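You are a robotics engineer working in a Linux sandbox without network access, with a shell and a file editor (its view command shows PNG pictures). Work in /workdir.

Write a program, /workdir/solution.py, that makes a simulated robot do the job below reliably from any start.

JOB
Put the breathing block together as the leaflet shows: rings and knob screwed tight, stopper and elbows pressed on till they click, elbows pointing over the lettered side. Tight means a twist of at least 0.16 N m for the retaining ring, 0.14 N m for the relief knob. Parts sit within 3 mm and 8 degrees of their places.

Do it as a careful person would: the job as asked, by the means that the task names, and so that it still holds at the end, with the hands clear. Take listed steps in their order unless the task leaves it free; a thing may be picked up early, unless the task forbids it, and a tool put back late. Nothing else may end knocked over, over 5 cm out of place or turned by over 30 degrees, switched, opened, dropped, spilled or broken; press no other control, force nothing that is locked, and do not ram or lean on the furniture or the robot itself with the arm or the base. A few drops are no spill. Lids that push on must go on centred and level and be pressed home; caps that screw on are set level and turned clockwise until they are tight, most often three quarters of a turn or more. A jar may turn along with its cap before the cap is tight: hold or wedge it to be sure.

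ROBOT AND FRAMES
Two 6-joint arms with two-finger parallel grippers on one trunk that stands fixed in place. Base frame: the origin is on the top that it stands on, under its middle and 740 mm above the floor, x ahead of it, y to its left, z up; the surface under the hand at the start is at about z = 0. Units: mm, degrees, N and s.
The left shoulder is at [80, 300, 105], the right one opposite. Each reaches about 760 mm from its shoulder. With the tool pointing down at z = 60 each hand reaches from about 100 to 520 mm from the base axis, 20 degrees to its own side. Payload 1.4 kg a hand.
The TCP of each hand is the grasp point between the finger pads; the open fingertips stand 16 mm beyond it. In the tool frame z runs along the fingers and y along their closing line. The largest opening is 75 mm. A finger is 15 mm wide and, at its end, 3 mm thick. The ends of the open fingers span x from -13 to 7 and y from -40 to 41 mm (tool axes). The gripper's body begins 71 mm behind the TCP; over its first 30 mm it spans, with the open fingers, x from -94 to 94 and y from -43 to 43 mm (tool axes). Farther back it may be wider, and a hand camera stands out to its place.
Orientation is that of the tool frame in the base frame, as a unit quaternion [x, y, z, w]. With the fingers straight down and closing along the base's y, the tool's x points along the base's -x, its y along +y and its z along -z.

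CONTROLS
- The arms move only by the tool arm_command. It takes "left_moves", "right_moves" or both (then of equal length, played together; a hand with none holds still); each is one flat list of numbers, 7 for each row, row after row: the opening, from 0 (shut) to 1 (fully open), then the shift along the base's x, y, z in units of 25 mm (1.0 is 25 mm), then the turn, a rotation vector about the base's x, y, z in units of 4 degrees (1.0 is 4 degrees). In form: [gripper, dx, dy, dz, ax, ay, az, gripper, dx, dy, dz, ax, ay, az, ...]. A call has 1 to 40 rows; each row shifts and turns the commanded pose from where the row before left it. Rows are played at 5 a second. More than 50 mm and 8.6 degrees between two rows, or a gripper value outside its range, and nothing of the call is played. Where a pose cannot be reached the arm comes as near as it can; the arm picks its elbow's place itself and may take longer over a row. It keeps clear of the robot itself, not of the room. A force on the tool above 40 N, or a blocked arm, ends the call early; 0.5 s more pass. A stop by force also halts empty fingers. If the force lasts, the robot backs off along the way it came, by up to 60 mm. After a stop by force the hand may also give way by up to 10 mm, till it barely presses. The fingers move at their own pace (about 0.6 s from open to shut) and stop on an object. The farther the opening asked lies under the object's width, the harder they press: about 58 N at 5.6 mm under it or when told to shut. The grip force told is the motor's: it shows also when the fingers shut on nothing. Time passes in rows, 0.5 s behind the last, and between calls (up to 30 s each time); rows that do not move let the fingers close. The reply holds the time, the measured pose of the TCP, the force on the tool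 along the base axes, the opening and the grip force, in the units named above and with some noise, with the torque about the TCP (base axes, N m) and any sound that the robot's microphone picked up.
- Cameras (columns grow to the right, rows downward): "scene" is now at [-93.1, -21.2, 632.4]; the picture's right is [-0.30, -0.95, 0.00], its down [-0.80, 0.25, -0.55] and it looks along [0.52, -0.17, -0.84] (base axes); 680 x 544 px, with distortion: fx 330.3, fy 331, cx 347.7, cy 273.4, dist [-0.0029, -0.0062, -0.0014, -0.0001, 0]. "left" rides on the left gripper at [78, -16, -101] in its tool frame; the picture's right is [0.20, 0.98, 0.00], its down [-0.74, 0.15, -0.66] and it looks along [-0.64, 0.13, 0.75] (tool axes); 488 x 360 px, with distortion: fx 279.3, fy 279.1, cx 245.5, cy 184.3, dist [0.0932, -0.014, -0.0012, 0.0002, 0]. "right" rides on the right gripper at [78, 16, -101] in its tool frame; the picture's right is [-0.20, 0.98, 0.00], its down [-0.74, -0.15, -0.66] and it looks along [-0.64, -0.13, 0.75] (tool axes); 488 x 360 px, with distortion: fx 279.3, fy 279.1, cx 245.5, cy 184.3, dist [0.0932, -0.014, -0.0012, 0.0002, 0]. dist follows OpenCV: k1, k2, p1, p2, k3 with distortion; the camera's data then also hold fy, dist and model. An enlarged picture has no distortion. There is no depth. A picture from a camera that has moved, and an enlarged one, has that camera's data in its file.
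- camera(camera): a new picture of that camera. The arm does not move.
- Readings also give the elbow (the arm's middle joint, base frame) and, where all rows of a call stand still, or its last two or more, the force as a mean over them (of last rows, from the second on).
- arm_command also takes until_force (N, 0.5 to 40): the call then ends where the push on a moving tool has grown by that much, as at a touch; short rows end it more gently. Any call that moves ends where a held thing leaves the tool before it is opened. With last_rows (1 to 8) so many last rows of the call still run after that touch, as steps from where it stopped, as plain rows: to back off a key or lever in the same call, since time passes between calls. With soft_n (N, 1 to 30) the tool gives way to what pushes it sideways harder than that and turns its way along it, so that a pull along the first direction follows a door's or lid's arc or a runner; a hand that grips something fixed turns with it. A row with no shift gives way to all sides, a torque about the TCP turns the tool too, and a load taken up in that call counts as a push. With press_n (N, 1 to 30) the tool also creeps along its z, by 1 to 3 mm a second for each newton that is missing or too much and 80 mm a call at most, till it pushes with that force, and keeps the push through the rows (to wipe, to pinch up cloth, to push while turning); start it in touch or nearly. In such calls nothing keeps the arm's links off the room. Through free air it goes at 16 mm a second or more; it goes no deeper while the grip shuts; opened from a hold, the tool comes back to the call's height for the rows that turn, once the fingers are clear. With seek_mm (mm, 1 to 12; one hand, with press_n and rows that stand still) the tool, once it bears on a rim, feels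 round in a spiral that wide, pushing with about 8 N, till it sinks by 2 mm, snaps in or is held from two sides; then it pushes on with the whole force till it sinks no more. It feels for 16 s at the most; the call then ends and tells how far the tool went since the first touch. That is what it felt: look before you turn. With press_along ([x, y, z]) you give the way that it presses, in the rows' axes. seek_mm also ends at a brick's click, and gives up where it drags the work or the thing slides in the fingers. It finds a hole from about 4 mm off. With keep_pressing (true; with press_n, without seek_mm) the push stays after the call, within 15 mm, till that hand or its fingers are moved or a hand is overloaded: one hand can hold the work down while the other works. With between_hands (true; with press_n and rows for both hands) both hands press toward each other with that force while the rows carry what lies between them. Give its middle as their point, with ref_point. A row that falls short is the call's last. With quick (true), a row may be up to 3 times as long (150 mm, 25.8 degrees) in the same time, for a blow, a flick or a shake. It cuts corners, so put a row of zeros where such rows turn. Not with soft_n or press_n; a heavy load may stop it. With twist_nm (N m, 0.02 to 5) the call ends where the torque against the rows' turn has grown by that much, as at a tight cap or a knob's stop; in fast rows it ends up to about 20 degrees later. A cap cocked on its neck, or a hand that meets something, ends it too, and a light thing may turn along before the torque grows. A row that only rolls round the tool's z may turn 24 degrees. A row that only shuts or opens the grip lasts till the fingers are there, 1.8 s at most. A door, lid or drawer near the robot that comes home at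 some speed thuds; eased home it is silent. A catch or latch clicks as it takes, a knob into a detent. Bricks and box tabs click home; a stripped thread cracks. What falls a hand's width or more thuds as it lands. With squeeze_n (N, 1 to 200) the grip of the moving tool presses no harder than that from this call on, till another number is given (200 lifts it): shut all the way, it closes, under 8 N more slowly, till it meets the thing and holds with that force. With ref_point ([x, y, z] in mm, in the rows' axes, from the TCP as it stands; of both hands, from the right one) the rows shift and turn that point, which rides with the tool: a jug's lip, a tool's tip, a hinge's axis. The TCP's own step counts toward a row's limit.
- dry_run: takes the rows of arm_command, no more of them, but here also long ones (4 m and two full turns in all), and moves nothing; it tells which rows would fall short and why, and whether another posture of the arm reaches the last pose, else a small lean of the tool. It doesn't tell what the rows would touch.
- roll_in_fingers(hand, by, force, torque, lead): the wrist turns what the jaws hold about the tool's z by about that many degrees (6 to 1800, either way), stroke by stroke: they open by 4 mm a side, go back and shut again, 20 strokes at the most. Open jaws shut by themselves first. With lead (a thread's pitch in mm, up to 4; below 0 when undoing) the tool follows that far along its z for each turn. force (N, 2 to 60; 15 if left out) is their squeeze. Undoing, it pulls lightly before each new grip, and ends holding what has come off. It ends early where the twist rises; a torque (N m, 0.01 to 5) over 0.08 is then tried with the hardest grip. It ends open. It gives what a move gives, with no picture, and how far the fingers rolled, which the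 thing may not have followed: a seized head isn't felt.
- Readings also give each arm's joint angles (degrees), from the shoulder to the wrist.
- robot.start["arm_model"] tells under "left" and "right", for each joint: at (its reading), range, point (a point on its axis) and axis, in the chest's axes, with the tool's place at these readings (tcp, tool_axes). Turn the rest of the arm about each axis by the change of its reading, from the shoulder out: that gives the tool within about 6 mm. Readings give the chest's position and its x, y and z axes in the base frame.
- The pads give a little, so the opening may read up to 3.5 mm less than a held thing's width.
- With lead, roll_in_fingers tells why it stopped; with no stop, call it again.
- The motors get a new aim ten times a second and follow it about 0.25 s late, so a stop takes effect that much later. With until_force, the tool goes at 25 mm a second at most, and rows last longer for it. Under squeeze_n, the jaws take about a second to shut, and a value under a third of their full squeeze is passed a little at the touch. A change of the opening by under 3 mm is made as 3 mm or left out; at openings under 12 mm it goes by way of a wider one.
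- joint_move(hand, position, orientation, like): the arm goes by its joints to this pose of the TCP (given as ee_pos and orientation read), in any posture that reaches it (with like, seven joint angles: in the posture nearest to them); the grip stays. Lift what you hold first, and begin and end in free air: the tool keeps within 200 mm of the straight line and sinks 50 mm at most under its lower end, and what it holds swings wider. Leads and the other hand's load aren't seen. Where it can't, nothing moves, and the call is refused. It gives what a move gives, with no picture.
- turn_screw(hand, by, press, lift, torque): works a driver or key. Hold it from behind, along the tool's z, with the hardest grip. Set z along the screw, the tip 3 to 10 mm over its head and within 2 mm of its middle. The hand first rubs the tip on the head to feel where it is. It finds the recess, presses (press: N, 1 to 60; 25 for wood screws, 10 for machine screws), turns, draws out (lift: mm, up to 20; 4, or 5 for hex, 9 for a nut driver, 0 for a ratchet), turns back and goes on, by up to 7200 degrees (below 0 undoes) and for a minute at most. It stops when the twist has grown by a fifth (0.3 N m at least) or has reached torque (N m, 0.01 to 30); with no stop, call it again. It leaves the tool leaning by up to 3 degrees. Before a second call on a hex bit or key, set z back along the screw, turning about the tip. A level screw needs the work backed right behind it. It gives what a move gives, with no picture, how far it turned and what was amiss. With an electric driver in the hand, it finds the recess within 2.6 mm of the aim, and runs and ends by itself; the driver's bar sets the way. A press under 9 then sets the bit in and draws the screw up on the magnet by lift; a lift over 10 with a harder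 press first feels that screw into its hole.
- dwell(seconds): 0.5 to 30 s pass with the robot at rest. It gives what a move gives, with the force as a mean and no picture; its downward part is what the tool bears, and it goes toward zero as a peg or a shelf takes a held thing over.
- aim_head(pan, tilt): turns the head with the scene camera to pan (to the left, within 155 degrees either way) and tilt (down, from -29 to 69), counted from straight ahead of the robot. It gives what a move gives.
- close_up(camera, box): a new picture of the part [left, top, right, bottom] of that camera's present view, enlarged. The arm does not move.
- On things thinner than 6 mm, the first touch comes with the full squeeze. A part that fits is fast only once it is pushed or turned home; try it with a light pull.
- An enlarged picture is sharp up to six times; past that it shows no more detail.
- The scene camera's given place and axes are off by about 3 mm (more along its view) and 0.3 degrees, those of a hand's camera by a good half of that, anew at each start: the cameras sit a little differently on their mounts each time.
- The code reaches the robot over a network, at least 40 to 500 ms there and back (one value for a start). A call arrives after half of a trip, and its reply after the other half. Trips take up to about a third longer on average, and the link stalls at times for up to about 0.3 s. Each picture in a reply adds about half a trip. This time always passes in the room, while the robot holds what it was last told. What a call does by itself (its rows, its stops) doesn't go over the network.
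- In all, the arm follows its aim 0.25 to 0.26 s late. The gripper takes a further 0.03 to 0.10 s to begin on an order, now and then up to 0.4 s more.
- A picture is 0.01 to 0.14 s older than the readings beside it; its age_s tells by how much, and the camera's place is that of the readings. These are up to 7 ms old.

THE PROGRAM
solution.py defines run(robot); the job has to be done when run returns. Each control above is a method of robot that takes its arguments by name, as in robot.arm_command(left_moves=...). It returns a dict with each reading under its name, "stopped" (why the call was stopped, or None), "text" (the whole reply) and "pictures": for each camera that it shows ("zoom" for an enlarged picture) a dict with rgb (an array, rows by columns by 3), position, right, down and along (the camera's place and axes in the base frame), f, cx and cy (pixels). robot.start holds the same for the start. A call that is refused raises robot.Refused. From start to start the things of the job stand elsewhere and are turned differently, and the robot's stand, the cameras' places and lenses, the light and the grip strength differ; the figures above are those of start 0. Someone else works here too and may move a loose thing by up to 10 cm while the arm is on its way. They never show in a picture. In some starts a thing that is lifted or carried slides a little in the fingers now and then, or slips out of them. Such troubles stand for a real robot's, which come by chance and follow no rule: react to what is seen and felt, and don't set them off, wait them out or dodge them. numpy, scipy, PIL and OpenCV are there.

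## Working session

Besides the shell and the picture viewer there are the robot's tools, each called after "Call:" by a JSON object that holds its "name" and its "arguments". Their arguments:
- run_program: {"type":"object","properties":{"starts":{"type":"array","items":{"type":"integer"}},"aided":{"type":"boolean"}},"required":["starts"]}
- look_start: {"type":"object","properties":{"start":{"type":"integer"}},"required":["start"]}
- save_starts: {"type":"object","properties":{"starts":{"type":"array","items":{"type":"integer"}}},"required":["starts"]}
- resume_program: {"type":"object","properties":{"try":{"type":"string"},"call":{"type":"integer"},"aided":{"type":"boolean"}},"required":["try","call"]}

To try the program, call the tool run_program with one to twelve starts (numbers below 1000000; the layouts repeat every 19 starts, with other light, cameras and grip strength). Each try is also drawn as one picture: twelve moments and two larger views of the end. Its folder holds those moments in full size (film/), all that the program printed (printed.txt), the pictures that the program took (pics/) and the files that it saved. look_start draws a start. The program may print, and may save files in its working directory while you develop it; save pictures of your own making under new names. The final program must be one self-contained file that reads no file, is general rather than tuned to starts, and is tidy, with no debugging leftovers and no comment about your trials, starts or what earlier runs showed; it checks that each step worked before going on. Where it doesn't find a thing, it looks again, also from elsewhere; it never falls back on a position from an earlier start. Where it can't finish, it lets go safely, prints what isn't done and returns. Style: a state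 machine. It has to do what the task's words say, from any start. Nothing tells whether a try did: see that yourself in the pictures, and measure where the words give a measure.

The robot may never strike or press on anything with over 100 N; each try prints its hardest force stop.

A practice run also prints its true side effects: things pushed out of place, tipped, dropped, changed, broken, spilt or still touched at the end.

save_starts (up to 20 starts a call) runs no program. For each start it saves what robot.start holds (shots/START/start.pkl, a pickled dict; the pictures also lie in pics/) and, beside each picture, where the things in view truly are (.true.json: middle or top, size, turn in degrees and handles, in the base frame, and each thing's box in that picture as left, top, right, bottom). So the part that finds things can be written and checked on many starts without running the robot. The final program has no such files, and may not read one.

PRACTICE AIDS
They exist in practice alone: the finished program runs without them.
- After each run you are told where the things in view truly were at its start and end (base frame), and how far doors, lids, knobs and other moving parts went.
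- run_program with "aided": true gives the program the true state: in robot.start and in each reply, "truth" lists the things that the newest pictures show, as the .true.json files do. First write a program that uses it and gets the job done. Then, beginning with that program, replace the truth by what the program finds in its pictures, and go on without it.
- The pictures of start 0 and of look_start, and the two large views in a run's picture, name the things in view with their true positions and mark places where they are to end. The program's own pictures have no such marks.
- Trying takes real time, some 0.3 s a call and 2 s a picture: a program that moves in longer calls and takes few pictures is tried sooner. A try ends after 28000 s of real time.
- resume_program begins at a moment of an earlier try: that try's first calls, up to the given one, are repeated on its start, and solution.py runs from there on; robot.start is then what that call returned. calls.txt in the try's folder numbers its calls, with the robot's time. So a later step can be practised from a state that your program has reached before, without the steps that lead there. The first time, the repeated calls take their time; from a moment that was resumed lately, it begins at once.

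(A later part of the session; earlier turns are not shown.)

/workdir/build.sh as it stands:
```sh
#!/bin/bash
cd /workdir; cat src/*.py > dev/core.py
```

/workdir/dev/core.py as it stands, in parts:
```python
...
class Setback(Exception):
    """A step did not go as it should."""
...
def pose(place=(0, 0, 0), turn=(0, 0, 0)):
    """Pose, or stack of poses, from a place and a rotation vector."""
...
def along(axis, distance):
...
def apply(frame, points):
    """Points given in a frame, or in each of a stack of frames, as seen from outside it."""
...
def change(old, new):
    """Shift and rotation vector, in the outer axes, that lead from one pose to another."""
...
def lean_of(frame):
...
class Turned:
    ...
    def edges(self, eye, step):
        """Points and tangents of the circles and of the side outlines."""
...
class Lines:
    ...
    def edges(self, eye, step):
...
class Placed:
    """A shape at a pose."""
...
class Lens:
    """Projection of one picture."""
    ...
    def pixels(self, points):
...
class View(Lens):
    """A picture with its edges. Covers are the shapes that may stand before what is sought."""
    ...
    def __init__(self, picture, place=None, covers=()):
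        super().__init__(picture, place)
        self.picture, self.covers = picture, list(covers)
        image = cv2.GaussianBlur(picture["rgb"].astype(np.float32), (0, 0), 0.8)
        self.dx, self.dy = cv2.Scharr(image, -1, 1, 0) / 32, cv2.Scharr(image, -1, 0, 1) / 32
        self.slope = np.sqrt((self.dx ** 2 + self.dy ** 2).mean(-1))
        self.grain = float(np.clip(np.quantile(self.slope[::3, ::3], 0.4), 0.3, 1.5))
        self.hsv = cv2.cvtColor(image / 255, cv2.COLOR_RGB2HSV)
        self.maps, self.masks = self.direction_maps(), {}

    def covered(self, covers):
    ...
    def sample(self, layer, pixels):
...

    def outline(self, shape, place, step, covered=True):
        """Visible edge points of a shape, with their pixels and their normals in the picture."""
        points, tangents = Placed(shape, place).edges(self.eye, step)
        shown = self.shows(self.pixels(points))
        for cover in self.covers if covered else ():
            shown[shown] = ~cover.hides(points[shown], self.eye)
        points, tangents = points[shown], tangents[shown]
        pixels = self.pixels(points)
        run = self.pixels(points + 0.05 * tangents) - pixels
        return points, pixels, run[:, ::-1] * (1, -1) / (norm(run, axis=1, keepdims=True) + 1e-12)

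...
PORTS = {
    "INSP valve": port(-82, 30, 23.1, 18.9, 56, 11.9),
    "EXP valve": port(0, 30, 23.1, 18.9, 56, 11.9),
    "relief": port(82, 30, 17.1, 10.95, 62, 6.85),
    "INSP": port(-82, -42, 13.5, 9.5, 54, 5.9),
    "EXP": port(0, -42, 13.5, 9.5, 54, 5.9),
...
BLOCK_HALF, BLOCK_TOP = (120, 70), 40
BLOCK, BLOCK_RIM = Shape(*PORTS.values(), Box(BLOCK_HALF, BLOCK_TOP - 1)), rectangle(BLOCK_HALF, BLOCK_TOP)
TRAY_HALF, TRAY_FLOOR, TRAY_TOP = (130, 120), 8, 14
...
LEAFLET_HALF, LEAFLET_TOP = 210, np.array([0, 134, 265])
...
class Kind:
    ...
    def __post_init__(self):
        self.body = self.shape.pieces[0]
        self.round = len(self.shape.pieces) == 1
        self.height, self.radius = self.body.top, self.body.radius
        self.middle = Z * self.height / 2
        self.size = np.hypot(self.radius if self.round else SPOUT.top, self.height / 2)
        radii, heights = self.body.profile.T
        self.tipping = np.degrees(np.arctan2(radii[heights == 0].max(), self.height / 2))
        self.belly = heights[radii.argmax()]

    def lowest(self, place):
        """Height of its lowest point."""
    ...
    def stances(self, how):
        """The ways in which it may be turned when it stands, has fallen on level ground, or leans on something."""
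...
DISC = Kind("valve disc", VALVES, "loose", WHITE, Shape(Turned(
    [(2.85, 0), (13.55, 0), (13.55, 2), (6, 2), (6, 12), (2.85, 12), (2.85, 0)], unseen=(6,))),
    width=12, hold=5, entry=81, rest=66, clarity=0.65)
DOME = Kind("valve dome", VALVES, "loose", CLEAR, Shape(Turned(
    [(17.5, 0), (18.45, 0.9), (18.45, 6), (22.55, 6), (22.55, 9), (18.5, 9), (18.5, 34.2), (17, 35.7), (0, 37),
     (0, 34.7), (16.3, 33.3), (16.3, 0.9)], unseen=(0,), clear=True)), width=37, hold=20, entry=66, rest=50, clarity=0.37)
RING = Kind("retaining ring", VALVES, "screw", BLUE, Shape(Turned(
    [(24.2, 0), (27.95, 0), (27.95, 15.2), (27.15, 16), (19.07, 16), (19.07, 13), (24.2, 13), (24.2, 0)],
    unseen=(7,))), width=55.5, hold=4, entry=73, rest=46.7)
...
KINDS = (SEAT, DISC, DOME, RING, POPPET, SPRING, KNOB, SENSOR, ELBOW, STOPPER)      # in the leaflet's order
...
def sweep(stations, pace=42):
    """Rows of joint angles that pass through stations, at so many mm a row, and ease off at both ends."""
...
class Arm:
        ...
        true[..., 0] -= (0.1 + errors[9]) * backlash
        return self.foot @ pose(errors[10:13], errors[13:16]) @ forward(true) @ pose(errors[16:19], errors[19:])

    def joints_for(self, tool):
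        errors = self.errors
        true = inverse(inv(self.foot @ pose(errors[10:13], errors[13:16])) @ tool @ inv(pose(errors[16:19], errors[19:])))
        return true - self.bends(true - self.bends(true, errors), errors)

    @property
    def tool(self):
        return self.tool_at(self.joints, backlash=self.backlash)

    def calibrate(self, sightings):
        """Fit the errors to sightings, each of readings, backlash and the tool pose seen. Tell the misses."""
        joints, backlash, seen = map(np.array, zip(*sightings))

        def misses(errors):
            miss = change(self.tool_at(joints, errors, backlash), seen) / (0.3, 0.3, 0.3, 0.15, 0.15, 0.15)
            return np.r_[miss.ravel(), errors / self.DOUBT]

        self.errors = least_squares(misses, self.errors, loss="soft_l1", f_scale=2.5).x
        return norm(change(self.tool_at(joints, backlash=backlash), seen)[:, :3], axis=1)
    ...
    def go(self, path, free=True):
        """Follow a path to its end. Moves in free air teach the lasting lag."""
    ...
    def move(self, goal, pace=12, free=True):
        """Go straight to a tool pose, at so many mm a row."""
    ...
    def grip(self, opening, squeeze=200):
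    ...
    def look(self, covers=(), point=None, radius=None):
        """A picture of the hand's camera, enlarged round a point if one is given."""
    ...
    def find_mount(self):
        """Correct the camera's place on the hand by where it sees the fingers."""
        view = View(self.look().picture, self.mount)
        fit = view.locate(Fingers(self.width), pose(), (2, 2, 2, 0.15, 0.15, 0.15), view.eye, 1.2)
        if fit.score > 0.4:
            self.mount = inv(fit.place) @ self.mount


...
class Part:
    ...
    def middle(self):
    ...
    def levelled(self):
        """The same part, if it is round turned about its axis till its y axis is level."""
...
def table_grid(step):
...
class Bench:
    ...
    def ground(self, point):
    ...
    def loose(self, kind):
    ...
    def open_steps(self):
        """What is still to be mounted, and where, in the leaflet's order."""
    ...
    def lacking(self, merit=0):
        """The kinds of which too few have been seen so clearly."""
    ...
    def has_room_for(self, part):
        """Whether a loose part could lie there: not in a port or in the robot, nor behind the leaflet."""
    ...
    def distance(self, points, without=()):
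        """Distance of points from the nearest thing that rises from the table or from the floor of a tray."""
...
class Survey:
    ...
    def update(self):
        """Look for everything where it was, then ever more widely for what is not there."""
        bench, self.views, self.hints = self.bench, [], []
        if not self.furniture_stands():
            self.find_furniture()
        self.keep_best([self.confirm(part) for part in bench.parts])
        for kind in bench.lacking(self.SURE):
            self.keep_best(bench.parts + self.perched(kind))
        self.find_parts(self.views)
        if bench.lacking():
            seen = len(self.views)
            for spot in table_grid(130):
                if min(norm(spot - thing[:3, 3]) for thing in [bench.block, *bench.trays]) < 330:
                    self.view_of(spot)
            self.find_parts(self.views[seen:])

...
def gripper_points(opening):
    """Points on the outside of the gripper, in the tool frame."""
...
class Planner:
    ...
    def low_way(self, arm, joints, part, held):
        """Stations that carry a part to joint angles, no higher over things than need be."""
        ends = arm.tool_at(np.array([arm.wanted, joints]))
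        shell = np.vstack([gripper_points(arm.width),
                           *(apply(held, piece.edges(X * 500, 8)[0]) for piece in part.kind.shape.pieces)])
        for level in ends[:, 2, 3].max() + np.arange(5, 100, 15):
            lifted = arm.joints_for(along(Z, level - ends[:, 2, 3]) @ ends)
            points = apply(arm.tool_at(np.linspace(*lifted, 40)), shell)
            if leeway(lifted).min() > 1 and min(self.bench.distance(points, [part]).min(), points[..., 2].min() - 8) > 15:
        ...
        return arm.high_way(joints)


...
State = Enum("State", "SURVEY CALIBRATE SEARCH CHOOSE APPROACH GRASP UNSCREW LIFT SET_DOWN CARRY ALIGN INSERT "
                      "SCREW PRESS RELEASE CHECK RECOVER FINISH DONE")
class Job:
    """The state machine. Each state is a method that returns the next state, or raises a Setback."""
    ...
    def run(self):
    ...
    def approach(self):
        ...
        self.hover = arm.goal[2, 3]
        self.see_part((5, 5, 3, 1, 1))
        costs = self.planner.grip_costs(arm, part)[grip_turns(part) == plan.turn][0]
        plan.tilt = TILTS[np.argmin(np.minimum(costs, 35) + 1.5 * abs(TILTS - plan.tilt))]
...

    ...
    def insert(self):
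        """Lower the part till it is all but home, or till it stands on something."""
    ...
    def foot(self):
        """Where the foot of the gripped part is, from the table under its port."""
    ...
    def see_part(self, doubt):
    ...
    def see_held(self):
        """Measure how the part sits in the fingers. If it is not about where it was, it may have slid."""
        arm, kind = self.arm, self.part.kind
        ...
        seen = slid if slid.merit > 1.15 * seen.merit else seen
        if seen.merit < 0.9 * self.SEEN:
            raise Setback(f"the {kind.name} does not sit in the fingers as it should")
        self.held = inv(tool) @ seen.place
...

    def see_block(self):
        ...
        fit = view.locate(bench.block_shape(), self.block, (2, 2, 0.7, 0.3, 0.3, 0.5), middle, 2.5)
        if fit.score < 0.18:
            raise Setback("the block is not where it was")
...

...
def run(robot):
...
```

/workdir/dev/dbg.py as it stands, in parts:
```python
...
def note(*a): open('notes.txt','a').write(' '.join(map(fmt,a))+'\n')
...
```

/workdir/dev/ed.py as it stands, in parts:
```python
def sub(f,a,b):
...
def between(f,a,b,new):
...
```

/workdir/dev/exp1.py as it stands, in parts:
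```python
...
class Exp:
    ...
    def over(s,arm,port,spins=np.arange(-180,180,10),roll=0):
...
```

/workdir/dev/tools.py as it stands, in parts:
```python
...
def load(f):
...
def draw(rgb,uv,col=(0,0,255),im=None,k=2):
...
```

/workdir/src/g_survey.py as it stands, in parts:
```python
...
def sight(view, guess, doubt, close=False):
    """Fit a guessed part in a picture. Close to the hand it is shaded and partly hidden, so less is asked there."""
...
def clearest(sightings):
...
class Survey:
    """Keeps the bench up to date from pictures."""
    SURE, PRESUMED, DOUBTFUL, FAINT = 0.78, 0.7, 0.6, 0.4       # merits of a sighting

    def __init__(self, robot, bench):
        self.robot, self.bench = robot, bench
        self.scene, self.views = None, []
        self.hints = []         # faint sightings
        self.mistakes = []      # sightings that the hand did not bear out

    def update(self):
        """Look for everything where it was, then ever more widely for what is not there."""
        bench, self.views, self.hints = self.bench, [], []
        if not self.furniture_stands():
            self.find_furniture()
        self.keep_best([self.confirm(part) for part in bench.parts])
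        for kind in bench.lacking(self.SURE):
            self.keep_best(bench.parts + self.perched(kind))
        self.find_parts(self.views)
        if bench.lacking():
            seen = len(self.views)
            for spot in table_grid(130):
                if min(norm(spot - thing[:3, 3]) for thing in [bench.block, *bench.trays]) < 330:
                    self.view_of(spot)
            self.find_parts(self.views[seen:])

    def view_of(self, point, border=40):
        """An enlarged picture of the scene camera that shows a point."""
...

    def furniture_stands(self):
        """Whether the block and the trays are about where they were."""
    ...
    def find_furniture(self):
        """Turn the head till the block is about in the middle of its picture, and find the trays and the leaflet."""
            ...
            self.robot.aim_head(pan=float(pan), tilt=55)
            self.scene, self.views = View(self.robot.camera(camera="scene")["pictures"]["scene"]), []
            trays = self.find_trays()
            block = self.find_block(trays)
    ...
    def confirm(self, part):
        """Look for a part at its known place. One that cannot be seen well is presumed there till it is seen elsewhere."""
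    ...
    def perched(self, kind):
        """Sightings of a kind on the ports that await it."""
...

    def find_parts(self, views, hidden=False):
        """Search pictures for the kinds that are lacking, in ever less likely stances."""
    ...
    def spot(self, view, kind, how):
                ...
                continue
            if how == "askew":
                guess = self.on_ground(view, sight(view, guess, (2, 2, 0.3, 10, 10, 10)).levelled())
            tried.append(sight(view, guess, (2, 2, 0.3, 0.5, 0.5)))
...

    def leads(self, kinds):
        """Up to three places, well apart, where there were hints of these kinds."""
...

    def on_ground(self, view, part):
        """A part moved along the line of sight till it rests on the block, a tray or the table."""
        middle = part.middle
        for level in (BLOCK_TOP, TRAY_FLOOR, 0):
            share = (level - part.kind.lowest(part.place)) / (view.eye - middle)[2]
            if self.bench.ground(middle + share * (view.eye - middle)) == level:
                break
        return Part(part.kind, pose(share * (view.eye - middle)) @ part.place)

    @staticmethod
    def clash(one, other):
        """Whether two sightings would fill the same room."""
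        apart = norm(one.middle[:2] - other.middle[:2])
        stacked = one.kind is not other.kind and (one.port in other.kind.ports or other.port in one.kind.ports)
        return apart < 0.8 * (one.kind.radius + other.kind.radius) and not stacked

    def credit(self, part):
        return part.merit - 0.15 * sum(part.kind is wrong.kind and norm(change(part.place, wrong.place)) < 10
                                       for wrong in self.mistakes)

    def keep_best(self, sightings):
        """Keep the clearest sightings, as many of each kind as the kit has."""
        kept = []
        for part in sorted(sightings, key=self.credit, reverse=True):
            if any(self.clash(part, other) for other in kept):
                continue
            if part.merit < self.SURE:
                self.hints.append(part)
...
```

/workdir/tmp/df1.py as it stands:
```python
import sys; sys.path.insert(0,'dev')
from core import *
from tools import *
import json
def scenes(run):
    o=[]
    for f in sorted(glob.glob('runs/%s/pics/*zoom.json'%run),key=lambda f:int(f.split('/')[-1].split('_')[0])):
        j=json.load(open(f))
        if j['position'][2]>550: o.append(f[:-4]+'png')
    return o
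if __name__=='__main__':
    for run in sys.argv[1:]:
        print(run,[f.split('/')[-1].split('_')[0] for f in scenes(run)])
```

View /workdir/tmp/m.png

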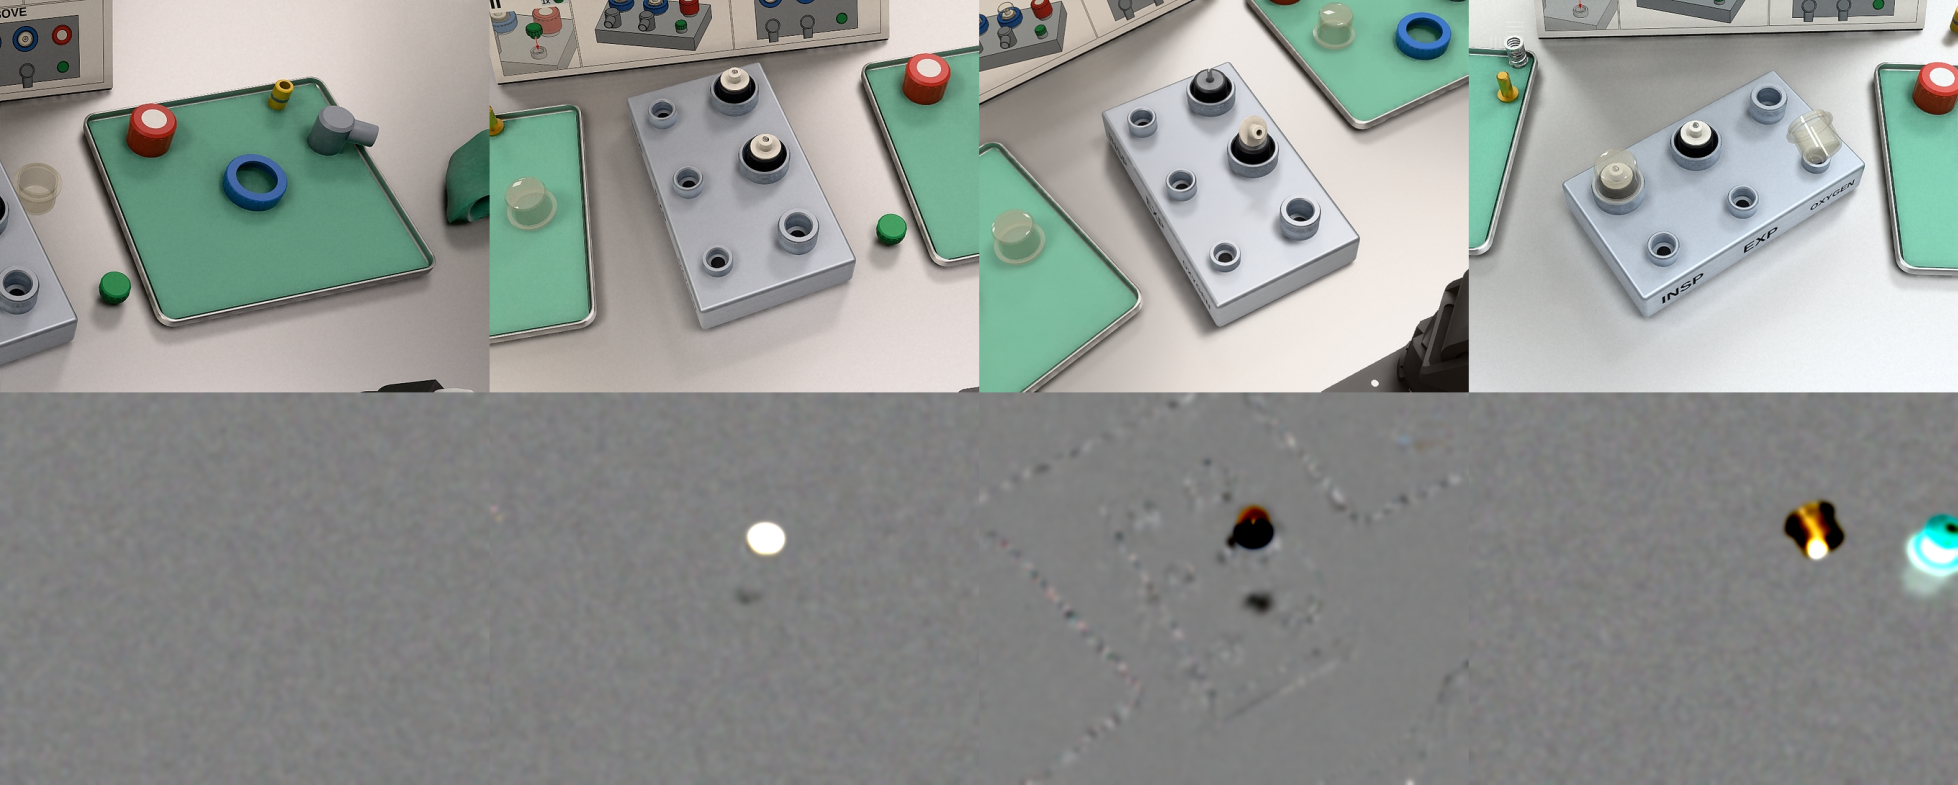

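```bash
cd /workdir; cp -r src tmp/src_026; cat dev/ed.py; cat > tmp/e33.py <<'E'
import sys; sys.path.insert(0,'dev')
from ed import sub, between
sub('c','''    def outline(self, shape, place, step, covered=True):''','''    def colours(self, points):
        """The mean colour round each of some points."""
        return self.sample(self.soft, self.pixels(points))

    def outline(self, shape, place, step, covered=True):''')
sub('c','''        self.hsv = cv2.cvtColor(image / 255, cv2.COLOR_RGB2HSV)
''','''        self.hsv = cv2.cvtColor(image / 255, cv2.COLOR_RGB2HSV)
        self.soft = cv2.GaussianBlur(image, (0, 0), 2)
''')
sub('d','''        self.belly = heights[radii.argmax()]
''','''        self.belly = heights[radii.argmax()]
        self.points = np.vstack([piece.edges(X * 500, 5)[0] for piece in self.shape.pieces])
''')
sub('h','''        shell = np.vstack([gripper_points(arm.width),
                           *(apply(held, piece.edges(X * 500, 8)[0]) for piece in part.kind.shape.pieces)])
''','''        shell = np.vstack([gripper_points(arm.width), apply(held, part.kind.points)])
''')
sub('f','''    @property
    def lean(self):''','''    @property
    def points(self):
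        return apply(self.place, self.kind.points)

    @property
    def lean(self):''')
between('g','''    SURE, PRESUMED''','''        self.find_parts(self.views)
''','''    SURE, PRESUMED, DOUBTFUL, FAINT = 0.78, 0.7, 0.6, 0.4       # merits of a sighting
    STIRRED = 8                                                 # least change of colour that tells of a moved thing

    def __init__(self, robot, bench):
        self.robot, self.bench = robot, bench
        self.scene, self.views = None, []
        self.before = {}        # for each kind, the scene as the work on it began
        self.hints = []         # faint sightings
        self.mistakes = []      # sightings that the hand did not bear out

    def update(self):
        """Look for everything where it was. What is not there is sought where the scene has changed, then all over."""
        bench, self.hints = self.bench, []
        self.look()
        if not self.furniture_stands():
            self.find_furniture()
        self.keep_best([self.confirm(part) for part in bench.parts])
        for kind in bench.lacking(self.SURE):
            self.keep_best(bench.parts + self.perched(kind) + self.strays(kind))
        for kind, _ in bench.open_steps()[:1]:
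            self.before.setdefault(kind, self.scene)
''')
sub('g','''    def view_of(self, point, border=40):''','''    def look(self):
        self.scene, self.views = View(self.robot.camera(camera="scene")["pictures"]["scene"]), []

    def view_of(self, point, border=40):''')
sub('g','''            self.scene, self.views = View(self.robot.camera(camera="scene")["pictures"]["scene"]), []
            trays''','''            self.look()
            trays''')
sub('g','''    def find_parts(self, views, hidden=False):''','''    def stir(self, kind, points):
        """By how much the scene's colour at points has changed since the work on a kind began."""
        return norm(self.scene.colours(points) - self.before.get(kind, self.scene).colours(points), axis=1)

    def strays(self, kind):
        """Sightings of a kind where the scene has changed most."""
        spots, found = table_grid(7), []
        stirred = np.minimum(self.stir(kind, spots) // self.STIRRED, 3)
        spots, weights = spots[stirred > 0], stirred[stirred > 0]
        near = norm(spots[::3, None] - spots, axis=2) < kind.size + 10
        while len(found) < 5 and (near @ weights).max(initial=0) > 4:
            patch = near[(near @ weights).argmax()]
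            spot = np.average(spots[patch], 0, weights[patch])
            view = self.view_of(spot, 70).covered([Placed(BLOCK, self.bench.block)])
            found.append(self.reconsider(view, Part(kind, pose(spot - kind.middle))))
            weights[norm(spots - spot, axis=1) < kind.size + 20] = 0
        return found

    def find_parts(self, views, hidden=False):''')
between('g','''            if how == "askew":
                guess = self.on_ground''','''    def leads(self''','''            tried.append(self.try_stance(view, guess, how, 2))
            if len(tried) == 4 * tries:
                break
        if how == "fallen" and tried:
            tried.append(self.reconsider(view, clearest(tried), ("upright", "fallen")))
        return tried

    def try_stance(self, view, guess, how, doubt):
        if how == "askew":
            guess, doubt = self.on_ground(view, sight(view, guess, (doubt, doubt, 0.3, 10, 10, 10)).levelled()), 2
        return sight(view, guess, (doubt, doubt, 0.3, 0.5, 0.5))

    def reconsider(self, view, hint, hows=("upright", "fallen", "askew")):
        """The clearest sighting, in whatever stance, where there was a hint of a part."""
        kind, best = hint.kind, Part(hint.kind, hint.place, 0)
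        for how in hows:
            if how != "askew" or 0.25 < best.merit < self.SURE:
                for stance in kind.stances(how)[:1 if how == "upright" else None]:
                    guess = self.on_ground(view, Part(kind, pose(hint.middle) @ stance @ pose(-kind.middle)))
                    best = clearest([best, self.try_stance(view, guess, how, 5)])
        return best

''')
between('g','''    def on_ground(self''','''    @staticmethod
    def clash''','''    def on_ground(self, view, part):
        """A part moved along the line of sight till it rests on the table, a tray, the block or what rises from it."""
        bench, ray = self.bench, (view.eye - part.middle) / (view.eye - part.middle)[2]
        for level in (BLOCK_TOP, TRAY_FLOOR, 0):
            shift = ray * (level - part.kind.lowest(part.place))
            if bench.ground(part.middle + shift) == level:
                break
        if level == BLOCK_TOP:
            shifts = shift + np.outer(np.arange(0, 56, 3), ray)
            gaps = bench.distance(part.points + shifts[:, None], [other for other in bench.parts if not other.port])
            shift = shifts[np.argmax(gaps.min(1) > -2)]
        return Part(part.kind, pose(shift) @ part.place)

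''')
between('g','''    def credit(self''','''    def keep_best''','''    def credit(self, part):
        """The merit of a sighting in the light of what else is known. On a port, only a change of the scene vouches for it."""
        if part.port:
            return part.merit
        stirred = np.median(self.stir(part.kind, part.points)) > self.STIRRED
        if not (stirred or self.bench.has_room_for(part)):
            return 0
        return part.merit + 0.15 * stirred - 0.15 * sum(
            part.kind is wrong.kind and norm(change(part.place, wrong.place)) < 10 for wrong in self.mistakes)

''')
E
python3 tmp/e33.py; ./build.sh; sed -n 25,60p src/g_survey.py; cat tmp/sv9.py | head -40
```

```text
def sub(f,a,b):
    import glob
    f=glob.glob('/workdir/src/%s_*.py'%f)[0] if len(f)==1 else f
    s=open(f).read(); assert s.count(a)==1,(f,a,s.count(a)); open(f,'w').write(s.replace(a,b))

def between(f,a,b,new):
    import glob
    f=glob.glob('/workdir/src/%s_*.py'%f)[0]; s=open(f).read(); assert s.count(a)==1,a; i=s.index(a); j=s.index(b,i); open(f,'w').write(s[:i]+new+s[j:])
    """Keeps the bench up to date from pictures."""
    SURE, PRESUMED, DOUBTFUL, FAINT = 0.78, 0.7, 0.6, 0.4       # merits of a sighting
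    STIRRED = 8                                                 # least change of colour that tells of a moved thing

    def __init__(self, robot, bench):
        self.robot, self.bench = robot, bench
        self.scene, self.views = None, []
        self.before = {}        # for each kind, the scene as the work on it began
        self.hints = []         # faint sightings
        self.mistakes = []      # sightings that the hand did not bear out

    def update(self):
        """Look for everything where it was. What is not there is sought where the scene has changed, then all over."""
        bench, self.hints = self.bench, []
        self.look()
        if not self.furniture_stands():
            self.find_furniture()
        self.keep_best([self.confirm(part) for part in bench.parts])
        for kind in bench.lacking(self.SURE):
            self.keep_best(bench.parts + self.perched(kind) + self.strays(kind))
        for kind, _ in bench.open_steps()[:1]:
            self.before.setdefault(kind, self.scene)
        self.find_parts(self.views)
        if bench.lacking():
            seen = len(self.views)
            for spot in table_grid(130):
                if min(norm(spot - thing[:3, 3]) for thing in [bench.block, *bench.trays]) < 330:
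                    self.view_of(spot)
            self.find_parts(self.views[seen:])

    def look(self):
        self.scene, self.views = View(self.robot.camera(camera="scene")["pictures"]["scene"]), []

    def view_of(self, point, border=40):
        """An enlarged picture of the scene camera that shows a point."""
        for view in self.views:
import sys; sys.path.insert(0,'dev'); sys.path.insert(0,'tmp')
from pl1 import *
for run,ns in (('025_start38',(29,30,32)),('025_start46',(37,38,40,41)),('025_start49',(49,50,58))):
    j=Job(R); b=j.bench; BEN=pickle.load(open('runs/%s/bench.pkl'%run,'rb')); b.block,b.trays,b.leaflet,ps=BEN[-1]
    for n in ns:
        pic,pl,cov,P,lab,g=pickle.load(open('runs/%s/ov/%03d.pkl'%(run,n),'rb')); k=next(k for k in KINDS if lab.startswith(k.name)); pic['rgb']=cv2.imdecode(pic['rgb'],1)
        v=View(pic,pl,cov+[Placed(BLOCK,b.block)]); p=sight(v,Part(k,g),(5,5,3,1,1),close=True)
        pic['rgb']=cv2.resize(pic['rgb'],None,fx=.4,fy=.4,interpolation=cv2.INTER_AREA)
        for q in ('f','fy','cx','cy'):
            if q in pic: pic[q]=pic[q]*.4-(.3 if q[0]=='c' else 0)
        t0=time.time(); r=j.surveyor.reconsider(View(pic,pl,v.covers),Part(k,g))
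        print(run,n,round(p.merit,2),'recon',round(r.merit,2),r.middle-Part(k,g).middle,round(r.lean),round(yaw_of(r.place)-yaw_of(g)),round(time.time()-t0))
```

```bash
cd /workdir; cat > tmp/e34.py <<'E'
import sys; sys.path.insert(0,'dev')
from ed import sub, between
between('f','''    def has_room_for(self''','''    def rim_distance''','''    def has_room_for(self, part):
        """Whether a loose part could lie there: not in the robot, nor behind the leaflet."""
        if self.leaflet is not None:
            x, y, _ = apply(inv(self.leaflet), part.middle)
            if y > 0 and abs(x) < LEAFLET_HALF + 0.3 * y:
                return False
        return all(norm(part.middle[:2] - foot[:2, 3]) > 70 for foot in (pose(), *self.feet))

    def is_over_port(self, part):
        half = min(part.kind.radius, part.kind.height / 2) if 0 < abs(part.lean) < 160 else part.kind.radius
        return any(norm(part.middle[:2] - (self.block @ port.place)[:2, 3]) < port.radius + 0.7 * half
                   for port in PORTS.values())

''')
sub('g','''            if (not bench.has_room_for(guess)
''','''            if (not bench.has_room_for(guess) or bench.is_over_port(guess)
''')
sub('g','''        if not (stirred or self.bench.has_room_for(part)):''','''        if not self.bench.has_room_for(part) or (self.bench.is_over_port(part) and not stirred):''')
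E
python3 tmp/e34.py; ./build.sh; cat > tmp/rp.py <<'E'
"""Replay the surveys of a logged run offline; the whole picture is a mosaic of the zoom pictures."""
import sys; sys.path.insert(0,'dev'); sys.path.insert(0,'tmp')
from pl1 import *
from df1 import scenes
def K(l): return np.array([[l.focal[0],0,l.centre[0]],[0,l.focal[1],l.centre[1]],[0,0,1]])@l.place[:3,:3].T
num=lambda f:int(f.split('/')[-1].split('_')[0])
def groups(run):
    G=[]; last=-9
    for f in scenes(run):
        if num(f)-last>3: G.append([])
        G[-1].append(f); last=num(f)
    return G
def mosaic(run,fs):
    base=load([f for f in sorted(glob.glob('runs/%s/pics/*scene.png'%run),key=num) if num(f)<num(fs[0])][-1]); im=base['rgb'].copy()
    for f in fs[::-1]:
        z=load(f); H=K(Lens(base))@inv(K(Lens(z))); sz=tuple(Lens(base).size)
        w=cv2.warpPerspective(cv2.GaussianBlur(z['rgb'],(0,0),1.3),H,sz); m=cv2.warpPerspective(np.full(z['rgb'].shape[:2],255,np.uint8),H,sz)==255
        im[m]=w[m]
    base['rgb']=np.clip(im+np.random.normal(0,2.5,im.shape),0,255).astype(np.uint8); return base
class Off(Survey):
    def look(self): self.scene=View(mosaic(self.run,self.fs)); self.all=[View(load(f)) for f in self.fs]; self.views=self.all[:3]
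    def view_of(self,p,border=40): return min(self.all,key=lambda v:abs(v.pixels(p)/v.size-.5).max())
    def furniture_stands(self): return True
def desc(p): return '%s %.2f %s L%d'%(p.kind.name.split()[1],p.merit,p.middle.round().astype(int).tolist(),lean_of(p.place))
if __name__=='__main__':
  ims=[]
  for a in sys.argv[1:]:
    run,i0,*ii=a.split(':'); G=groups(run); BEN=pickle.load(open('runs/%s/bench.pkl'%run,'rb'))
    for i in map(int,ii):
        j=Job(R); b=j.bench; b.block,b.trays,b.leaflet,ps=BEN[i-1]; b.block=BEN[i][0]; b.parts=[Part(KINDS[k],P,m,port) for k,P,m,port in ps]
        kind=b.open_steps()[0][0]; s=Off(None,b); s.run=run; s.before[kind]=View(mosaic(run,G[int(i0)])); s.fs=G[i]
        st=s.strays
        def strays(k):
            t=time.process_time(); r=st(k)
            if k is kind: print('   strays %.0fs'%(time.process_time()-t),[desc(p)+' c%.2f'%s.credit(p) for p in r])
            return r
        s.strays=strays; t0=time.process_time(); s.update()
        print(run,i,num(G[i][0]),'%.0fs'%(time.process_time()-t0),[desc(p) for p in b.loose(kind)],'old',[desc(Part(KINDS[k],P,m)) for k,P,m,port in BEN[i][3] if KINDS[k] is kind and not port],flush=True)
        for p in b.loose(kind):
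            if np.median(s.stir(kind,p.points))>4 or p.merit<.78:
                v=s.view_of(p.middle); x,y=(v.pixels(p.middle)*3).astype(int); im=draw(v.picture['rgb'],v.outline(kind.shape,p.place,2)[1],k=3)
                im=cv2.getRectSubPix(im,(300,300),(float(x),float(y))); cv2.putText(im,'%s:%d %.2f'%(run[-2:],i,p.merit),(3,15),0,.5,(0,0,255)); ims.append(im)
  ims+=[0*ims[0]]*(-len(ims)%5); cv2.imwrite('tmp/m.png',np.vstack([np.hstack(ims[k:k+5]) for k in range(0,len(ims),5)]))
E
timeout 580 python3 tmp/rp.py 027_start38:2:3:4:5:6 027_start46:5:7 027_start47:5:6:7:8
```

```text
   strays 9s ['seat 0.02 [361, -447, 23] L132 c0.17', 'seat 0.80 [282, -250, 75] L169 c0.95', 'seat 0.16 [230, -251, 71] L99 c0.00', 'seat 0.13 [378, -470, 22] L131 c0.13']
027_start38 3 96 10s ['seat 1.05 [305, -264, 61] L0', 'seat 1.17 [414, -43, 29] L0'] old ['seat 1.17 [414, -43, 29] L0']
   strays 14s ['seat 0.07 [416, -40, 23] L131 c0.22', 'seat 0.02 [360, -446, 23] L132 c0.17', 'seat 0.74 [361, -250, 75] L165 c0.89', 'seat 0.81 [281, -251, 75] L169 c0.96', 'seat 0.05 [312, -380, 24] L99 c0.05']
027_start38 4 132 16s ['seat 0.94 [386, -262, 64] L0'] old []
   strays 5s ['disc 0.04 [320, -425, 16] L127 c0.19', 'disc 0.13 [410, -72, 16] L126 c0.28', 'disc 0.99 [304, -263, 73] L0 c1.14', 'disc 0.77 [377, -260, 74] L171 c0.92', 'disc 0.12 [527, -483, 17] L127 c0.12']
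027_start38 5 157 6s ['disc 1.00 [299, -261, 79] L0', 'disc 1.15 [359, 150, 14] L0'] old ['disc 1.15 [359, 150, 14] L0', 'disc 1.00 [299, -261, 79] L0']
   strays 7s ['disc 0.03 [322, -432, 16] L127 c0.18', 'disc 0.06 [414, -65, 16] L127 c0.21', 'disc 0.97 [305, -266, 75] L142 c1.12', 'disc 0.76 [378, -257, 73] L174 c0.91', 'disc 0.14 [529, -484, 17] L127 c0.14']
027_start38 6 180 23s ['disc 1.14 [359, 150, 14] L0', 'disc 0.97 [305, -266, 75] L142'] old ['disc 1.14 [359, 150, 14] L0', 'disc 0.89 [385, -191, 48] L127']
   strays 1s ['disc 1.03 [334, 1, 73] L0 c1.18', 'disc 0.03 [235, -363, 14] L179 c0.03']
027_start46 7 219 2s ['disc 1.04 [333, 1, 74] L0'] old []
   strays 1s ['disc 0.99 [390, -54, 73] L0 c1.14', 'disc 0.00 [275, -362, 0] L0 c0.15']
027_start47 6 194 2s ['disc 1.01 [391, -55, 72] L0', 'disc 1.11 [230, 221, 14] L0'] old ['disc 1.11 [230, 221, 14] L0']
   strays 2s ['disc 1.01 [309, -72, 73] L0 c1.16', 'disc 0.91 [382, -54, 82] L0 c1.06', 'disc 0.00 [275, -362, 0] L0 c0.15', 'disc 0.02 [204, 203, 16] L127 c0.02']
027_start47 7 229 3s ['disc 1.01 [309, -72, 73] L0'] old []
   strays 18s ['dome 0.13 [235, -421, 29] L99 c0.28', 'dome 0.84 [352, -129, 26] L39 c0.99', 'dome 0.87 [370, -52, 79] L138 c0.00', 'dome 0.12 [277, -337, 29] L99 c0.12', 'dome 0.09 [202, 211, 29] L99 c0.09']
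027_start47 8 252 19s ['dome 0.84 [352, -129, 26] L39', 'dome 0.89 [308, 144, 27] L0'] old ['dome 1.11 [350, -128, 18] L179', 'dome 0.84 [308, 144, 27] L0']
```

```bash
cd /workdir; cat > tmp/e35.py <<'E'
import sys; sys.path.insert(0,'dev')
from ed import sub, between
between('g','''        """Look for everything where it was.''','''        if bench.lacking():
''','''        """Look for everything where it was, then ever more widely for what is not there."""
        bench, self.hints = self.bench, []
        self.look()
        if not self.furniture_stands():
            self.find_furniture()
        self.keep_best([self.confirm(part) for part in bench.parts])
        for kind, _ in bench.open_steps()[:1]:
            self.before.setdefault(kind, self.scene)
        for kind in bench.lacking(self.SURE):
            self.keep_best(bench.parts + self.perched(kind))
        self.find_parts(self.views)
        for kind in bench.lacking(self.SURE):
            self.keep_best(bench.parts + self.strays(kind))
''')
between('g','''    def try_stance(self''','''    def reconsider''','''    def try_stance(self, view, guess, how, doubt):
        """Fit a guessed part, and fit it again once it rests on what is under it."""
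        seen = sight(view, guess, (doubt, doubt, 0.3, *((10, 10, 10) if how == "askew" else (0.5, 0.5))))
        if seen.merit < 0.25:
            return seen
        return sight(view, self.on_ground(view, seen.levelled() if how == "askew" else seen), (2, 2, 0.3, 0.5, 0.5))

''')
sub('g','self.try_stance(view, guess, how, 5)','self.try_stance(view, guess, how, 6)')
sub('tmp/rp.py','b.parts=[Part(KINDS[k],P,m,port) for k,P,m,port in ps]','b.parts=[Part(KINDS[k],P,m,port) for k,P,m,port in [q for q in BEN[i][3] if q[3]]+[q for q in ps if not q[3]]]')
E
python3 tmp/e35.py; ./build.sh; timeout 580 python3 tmp/rp.py 027_start38:4:5:6 027_start46:4:6 027_start46:7:9 027_start47:7:8:9:10 027_start49:6:7:8:9
```

```text
027_start38 5 157 1s ['disc 1.00 [299, -261, 79] L0', 'disc 1.15 [359, 150, 14] L0'] old ['disc 1.15 [359, 150, 14] L0', 'disc 1.00 [299, -261, 79] L0']
   strays 2s ['disc 0.14 [524, -478, 16] L127 c0.14', 'disc 1.03 [309, -264, 75] L127 c1.18', 'disc 0.23 [220, -246, 48] L127 c0.00', 'disc 1.02 [309, -264, 75] L127 c1.17']
027_start38 6 180 36s ['disc 1.03 [309, -264, 75] L127', 'disc 1.14 [359, 150, 14] L0'] old ['disc 1.14 [359, 150, 14] L0', 'disc 0.89 [385, -191, 48] L127']
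027_start46 6 185 1s ['disc 0.86 [376, -159, 6] L0'] old ['disc 0.86 [376, -159, 6] L0']
   strays 14s ['dome 0.09 [378, 206, 29] L99 c0.24', 'dome 0.11 [363, -247, 29] L99 c0.26', 'dome 0.94 [328, -105, 70] L99 c1.09', 'dome 0.79 [264, 65, 99] L156 c0.94', 'dome 0.12 [307, -190, 29] L99 c0.27']
027_start46 9 275 58s ['dome 0.94 [328, -105, 70] L99'] old ['dome 0.66 [327, 2, 81] L6']
027_start47 8 252 18s ['dome 1.10 [350, -128, 18] L179', 'dome 0.89 [308, 144, 27] L0'] old ['dome 1.11 [350, -128, 18] L179', 'dome 0.84 [308, 144, 27] L0']
027_start47 9 272 18s ['dome 1.13 [279, 193, 26] L179', 'dome 1.11 [350, -128, 18] L179'] old ['dome 1.13 [279, 193, 26] L179', 'dome 1.11 [350, -128, 18] L179']
   strays 18s ['dome 0.48 [280, -398, 29] L96 c0.63', 'dome 0.10 [310, 115, 29] L99 c0.25', 'dome 1.12 [350, -128, 18] L179 c1.27', 'dome 0.35 [297, 223, 27] L0 c0.35', 'dome 0.35 [297, 223, 27] L0 c0.35']
027_start47 10 304 63s ['dome 1.12 [350, -128, 18] L179', 'dome 0.48 [280, -398, 29] L96'] old ['dome 1.12 [350, -128, 18] L179', 'dome 0.66 [383, -53, 77] L11']
027_start49 7 189 13s ['disc 1.20 [260, -316, 14] L0', 'disc 1.14 [339, 314, 14] L1'] old ['disc 1.20 [260, -316, 14] L0', 'disc 1.14 [339, 314, 14] L1']
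027_start49 8 212 7s ['disc 1.17 [326, -227, 16] L127', 'disc 1.15 [339, 314, 14] L1'] old ['disc 1.16 [326, -226, 16] L127', 'disc 1.15 [339, 314, 14] L1']
027_start49 9 245 1s ['disc 1.17 [326, -227, 16] L127'] old ['disc 1.15 [326, -226, 16] L127']
```

View /workdir/tmp/m.png

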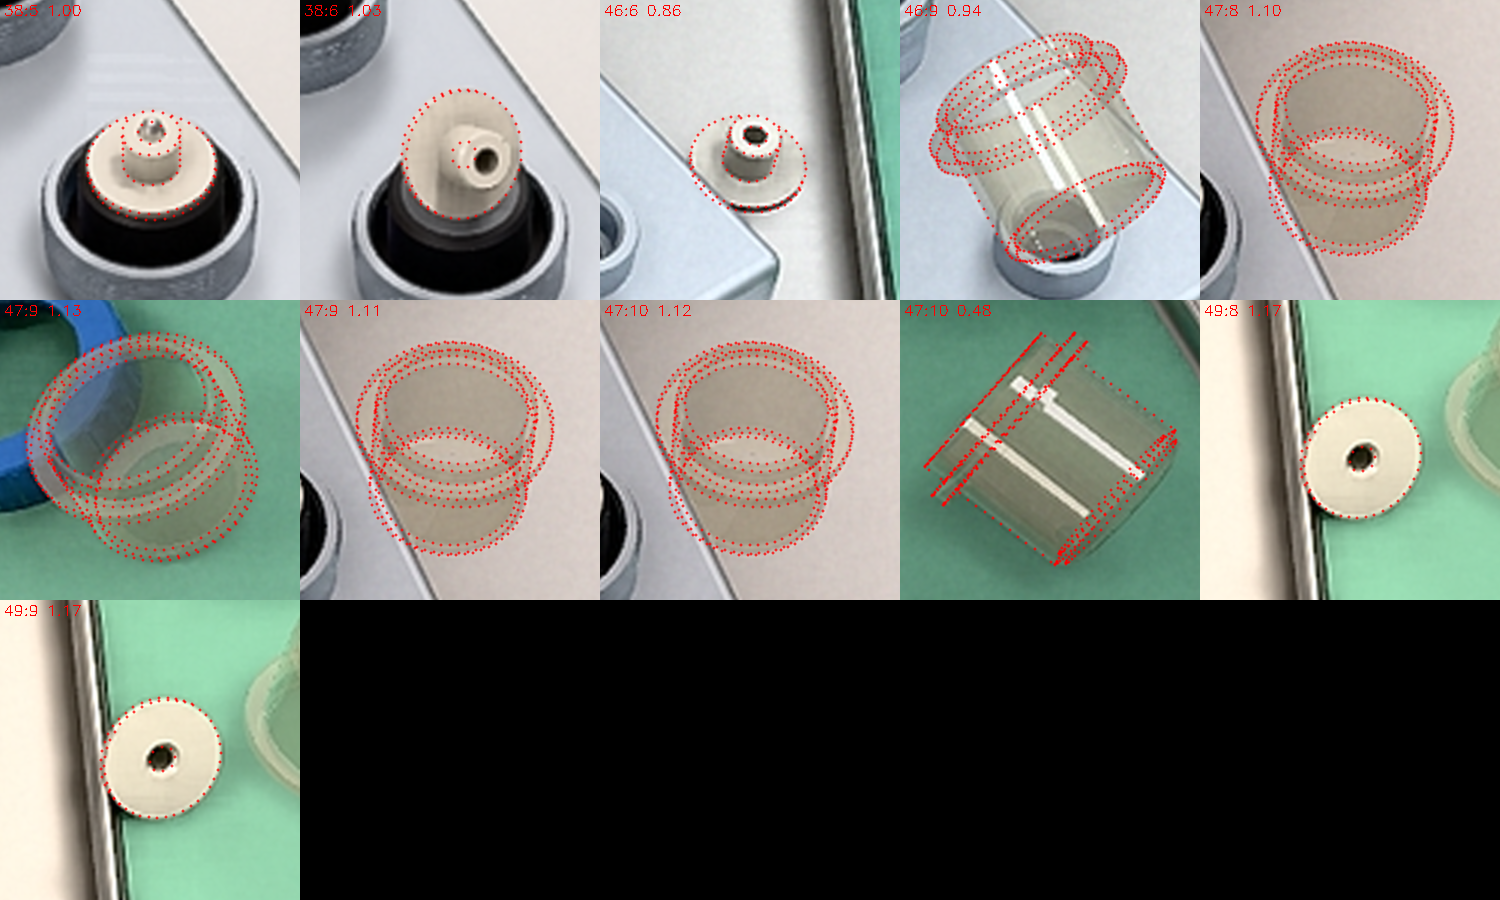

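```bash
cd /workdir; cat > tmp/e36.py <<'E'
import sys; sys.path.insert(0,'dev')
from ed import sub, between
between('g','''    def reconsider(self''','''    def leads(self''','''    def reconsider(self, view, hint, hows=("upright", "fallen", "askew")):
        """The sighting, in whatever stance, that explains most of what is seen where there was a hint of a part."""
        kind, seen = hint.kind, []
        for how in hows:
            for stance in kind.stances(how)[:1 if how == "upright" else None]:
                guess = self.on_ground(view, Part(kind, pose(hint.middle) @ stance @ pose(-kind.middle)))
                seen.append(self.try_stance(view, guess, how, 6))
        return max(seen, key=lambda part: part.merit ** 2.5 * len(view.outline(kind.shape, part.place, 2)[0]))

''')
sub('g','part.merit + 0.15 * stirred - 0.15 * sum(','part.merit + 0.2 * stirred - 0.15 * sum(')
sub('i','''        self.see_part((5, 5, 3, 1, 1))
''','''        self.see_part((5, 5, 3, 1, 1) if lean_of(part.place) < 5 else (5, 5, 4, 4, 4))
''')
sub('i','''        if seen.merit < 0.9 * self.SEEN:
''','''        if seen.merit < (0.55 if norm(change(place, seen.place)) < 2.5 else 0.9) * self.SEEN:
''')
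sub('i','''        """Measure how the part sits in the fingers. If it is not about where it was, it may have slid."""''','''        """Measure how the part sits in the fingers. It takes a clearer sight to believe that it has slid."""''')
sub('i','''        if fit.score < 0.18:''','''        if fit.score < (0.12 if norm(apply(fit.place, middle) - apply(self.block, middle)) < 4 else 0.18):''')
E
python3 tmp/e36.py; ./build.sh; timeout 580 python3 tmp/rp.py 027_start38:4:6:7:8 027_start46:7:9 027_start47:7:10 027_start49:7:10:11
```

```text
   strays 5s ['disc 1.04 [302, -264, 81] L51 c1.24', 'disc 0.28 [532, -481, 17] L134 c0.28', 'disc 0.23 [223, -247, 54] L47 c0.00']
027_start38 6 180 36s ['disc 1.04 [302, -264, 81] L51', 'disc 1.14 [359, 150, 14] L0'] old ['disc 1.14 [359, 150, 14] L0', 'disc 0.89 [385, -191, 48] L127']
   strays 10s ['disc 0.89 [380, -259, 82] L0 c1.09', 'disc 1.03 [302, -264, 81] L51 c1.23', 'disc 0.42 [539, -481, 17] L135 c0.42', 'disc 0.36 [369, 168, 21] L99 c0.36', 'disc 0.27 [218, -247, 69] L89 c0.00']
027_start38 7 216 42s ['disc 1.03 [302, -264, 81] L51'] old ['disc 0.80 [385, -191, 48] L127']
   strays 11s ['disc 0.91 [380, -259, 82] L0 c1.11', 'disc 1.05 [302, -265, 81] L49 c1.25', 'disc 0.38 [539, -482, 17] L135 c0.38', 'disc 0.35 [352, 164, 21] L99 c0.35', 'disc 0.29 [219, -247, 69] L89 c0.00']
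027_start38 8 235 43s ['disc 1.05 [302, -265, 81] L49'] old ['disc 0.86 [385, -191, 48] L127']
   strays 26s ['dome 0.10 [345, 196, 33] L74 c0.10', 'dome 0.11 [364, -251, 30] L119 c0.31', 'dome 0.94 [328, -105, 70] L99 c1.14', 'dome 0.79 [264, 65, 99] L156 c0.99', 'dome 0.18 [286, -189, 33] L72 c0.18']
027_start46 9 275 67s ['dome 0.94 [328, -105, 70] L99'] old ['dome 0.66 [327, 2, 81] L6']
   strays 27s ['dome 0.47 [280, -398, 29] L96 c0.67', 'dome 0.11 [301, 114, 33] L81 c0.11', 'dome 1.12 [350, -128, 18] L179 c1.32', 'dome 0.35 [297, 223, 27] L0 c0.35', 'dome 0.35 [297, 223, 27] L0 c0.35']
027_start47 10 304 70s ['dome 1.12 [350, -128, 18] L179', 'dome 0.47 [280, -398, 29] L96'] old ['dome 1.12 [350, -128, 18] L179', 'dome 0.66 [383, -53, 77] L11']
   strays 10s ['disc 0.78 [159, 100, 8] L127 c0.98', 'disc 0.96 [399, 32, 82] L0 c1.16', 'disc 0.06 [139, 55, 12] L107 c0.26', 'disc 0.00 [342, 303, 14] L0 c0.20', 'disc 0.06 [159, 132, 15] L70 c0.26']
027_start49 10 272 28s ['disc 0.78 [159, 100, 8] L127'] old ['disc 0.86 [159, 100, 8] L131']
   strays 6s ['disc 0.97 [399, 32, 82] L0 c1.17', 'disc 0.00 [343, 303, 14] L0 c0.20', 'disc 0.03 [227, -284, 22] L41 c0.03']
027_start49 11 298 24s [] old ['disc 0.66 [379, -45, 74] L9']
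```

View /workdir/tmp/m.png

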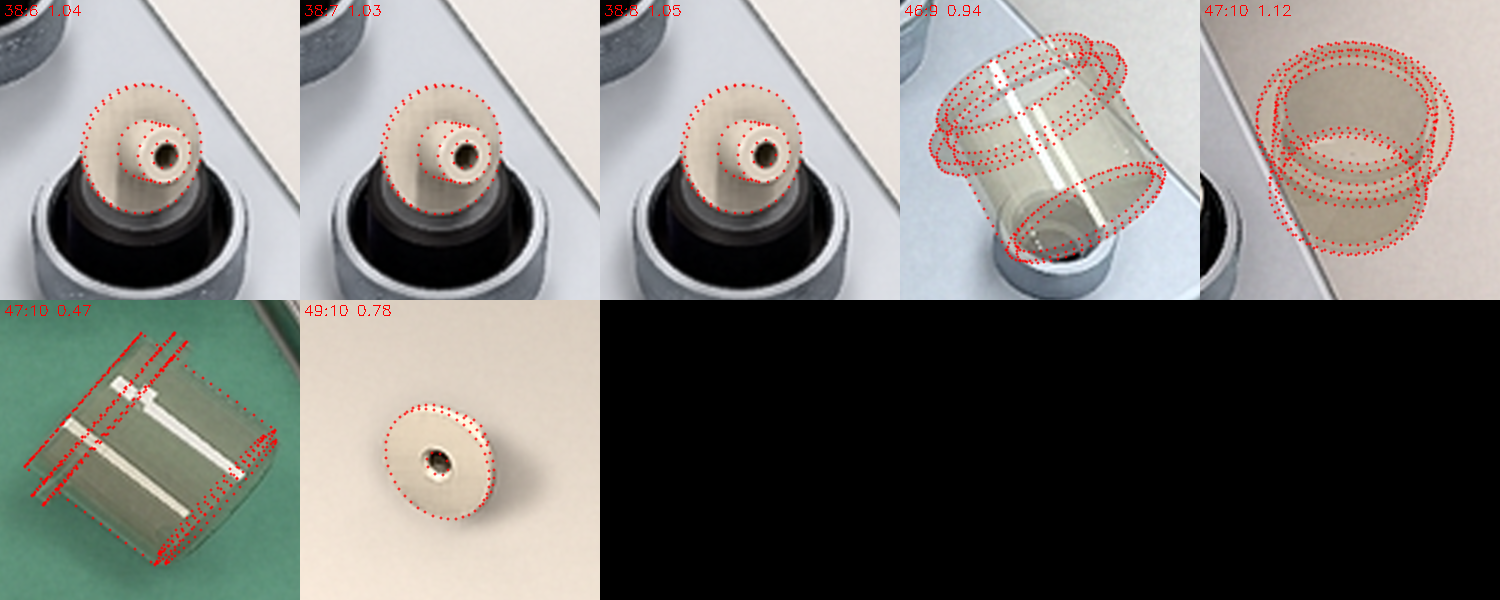

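```bash
cd /workdir; cat > dev/inject2.py <<'E'
"""Practice only: lets chosen kinds go once each, to exercise the recovery states."""
from dbg import *
import dbg
RNG=[None]; LEFT={}; STOP=[None]
_bring=Job.bring
def bring(self,tool):
    r=RNG[0]; k=self.part.kind
    if LEFT.get(k) and ST[0]=='carry' and (r.random()<.5 or len(self.bench.loose(k))==1):
        LEFT[k]-=1; a,self.hover=self.arm,None
        path=sweep(self.planner.low_way(a,a.joints_for(tool),self.part,self.held),22)
        a.go(path[:r.integers(2,len(path)+1)]); note('>> INJECT',k.name,apply(a.tool@self.held,k.middle))
        a.grip(a.width+14); a.move(along(Z,25)@a.goal); a.grip(0,20)
        raise Setback('dropped')
    _bring(self,tool)
Job.bring=bring
_choose=Job.choose
def choose(self):
    st=self.bench.open_steps()
    return State.FINISH if st and st[0][0] is STOP[0] else _choose(self)
Job.choose=choose
def run(robot):
    RNG[0]=np.random.default_rng(int(robot.start['pictures']['scene']['rgb'].sum()))
    dbg.run(robot)
E
cat > solution.py <<'E'
import sys; sys.path.insert(0,'/workdir/dev')
from inject2 import *
LEFT.update({DISC:1,DOME:1}); STOP[0]=RING
E
python3 -c "import solution"; rm -rf runs/00[2-9]*/pics runs/01[0-6]*/pics
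```

```text
(no output)
```

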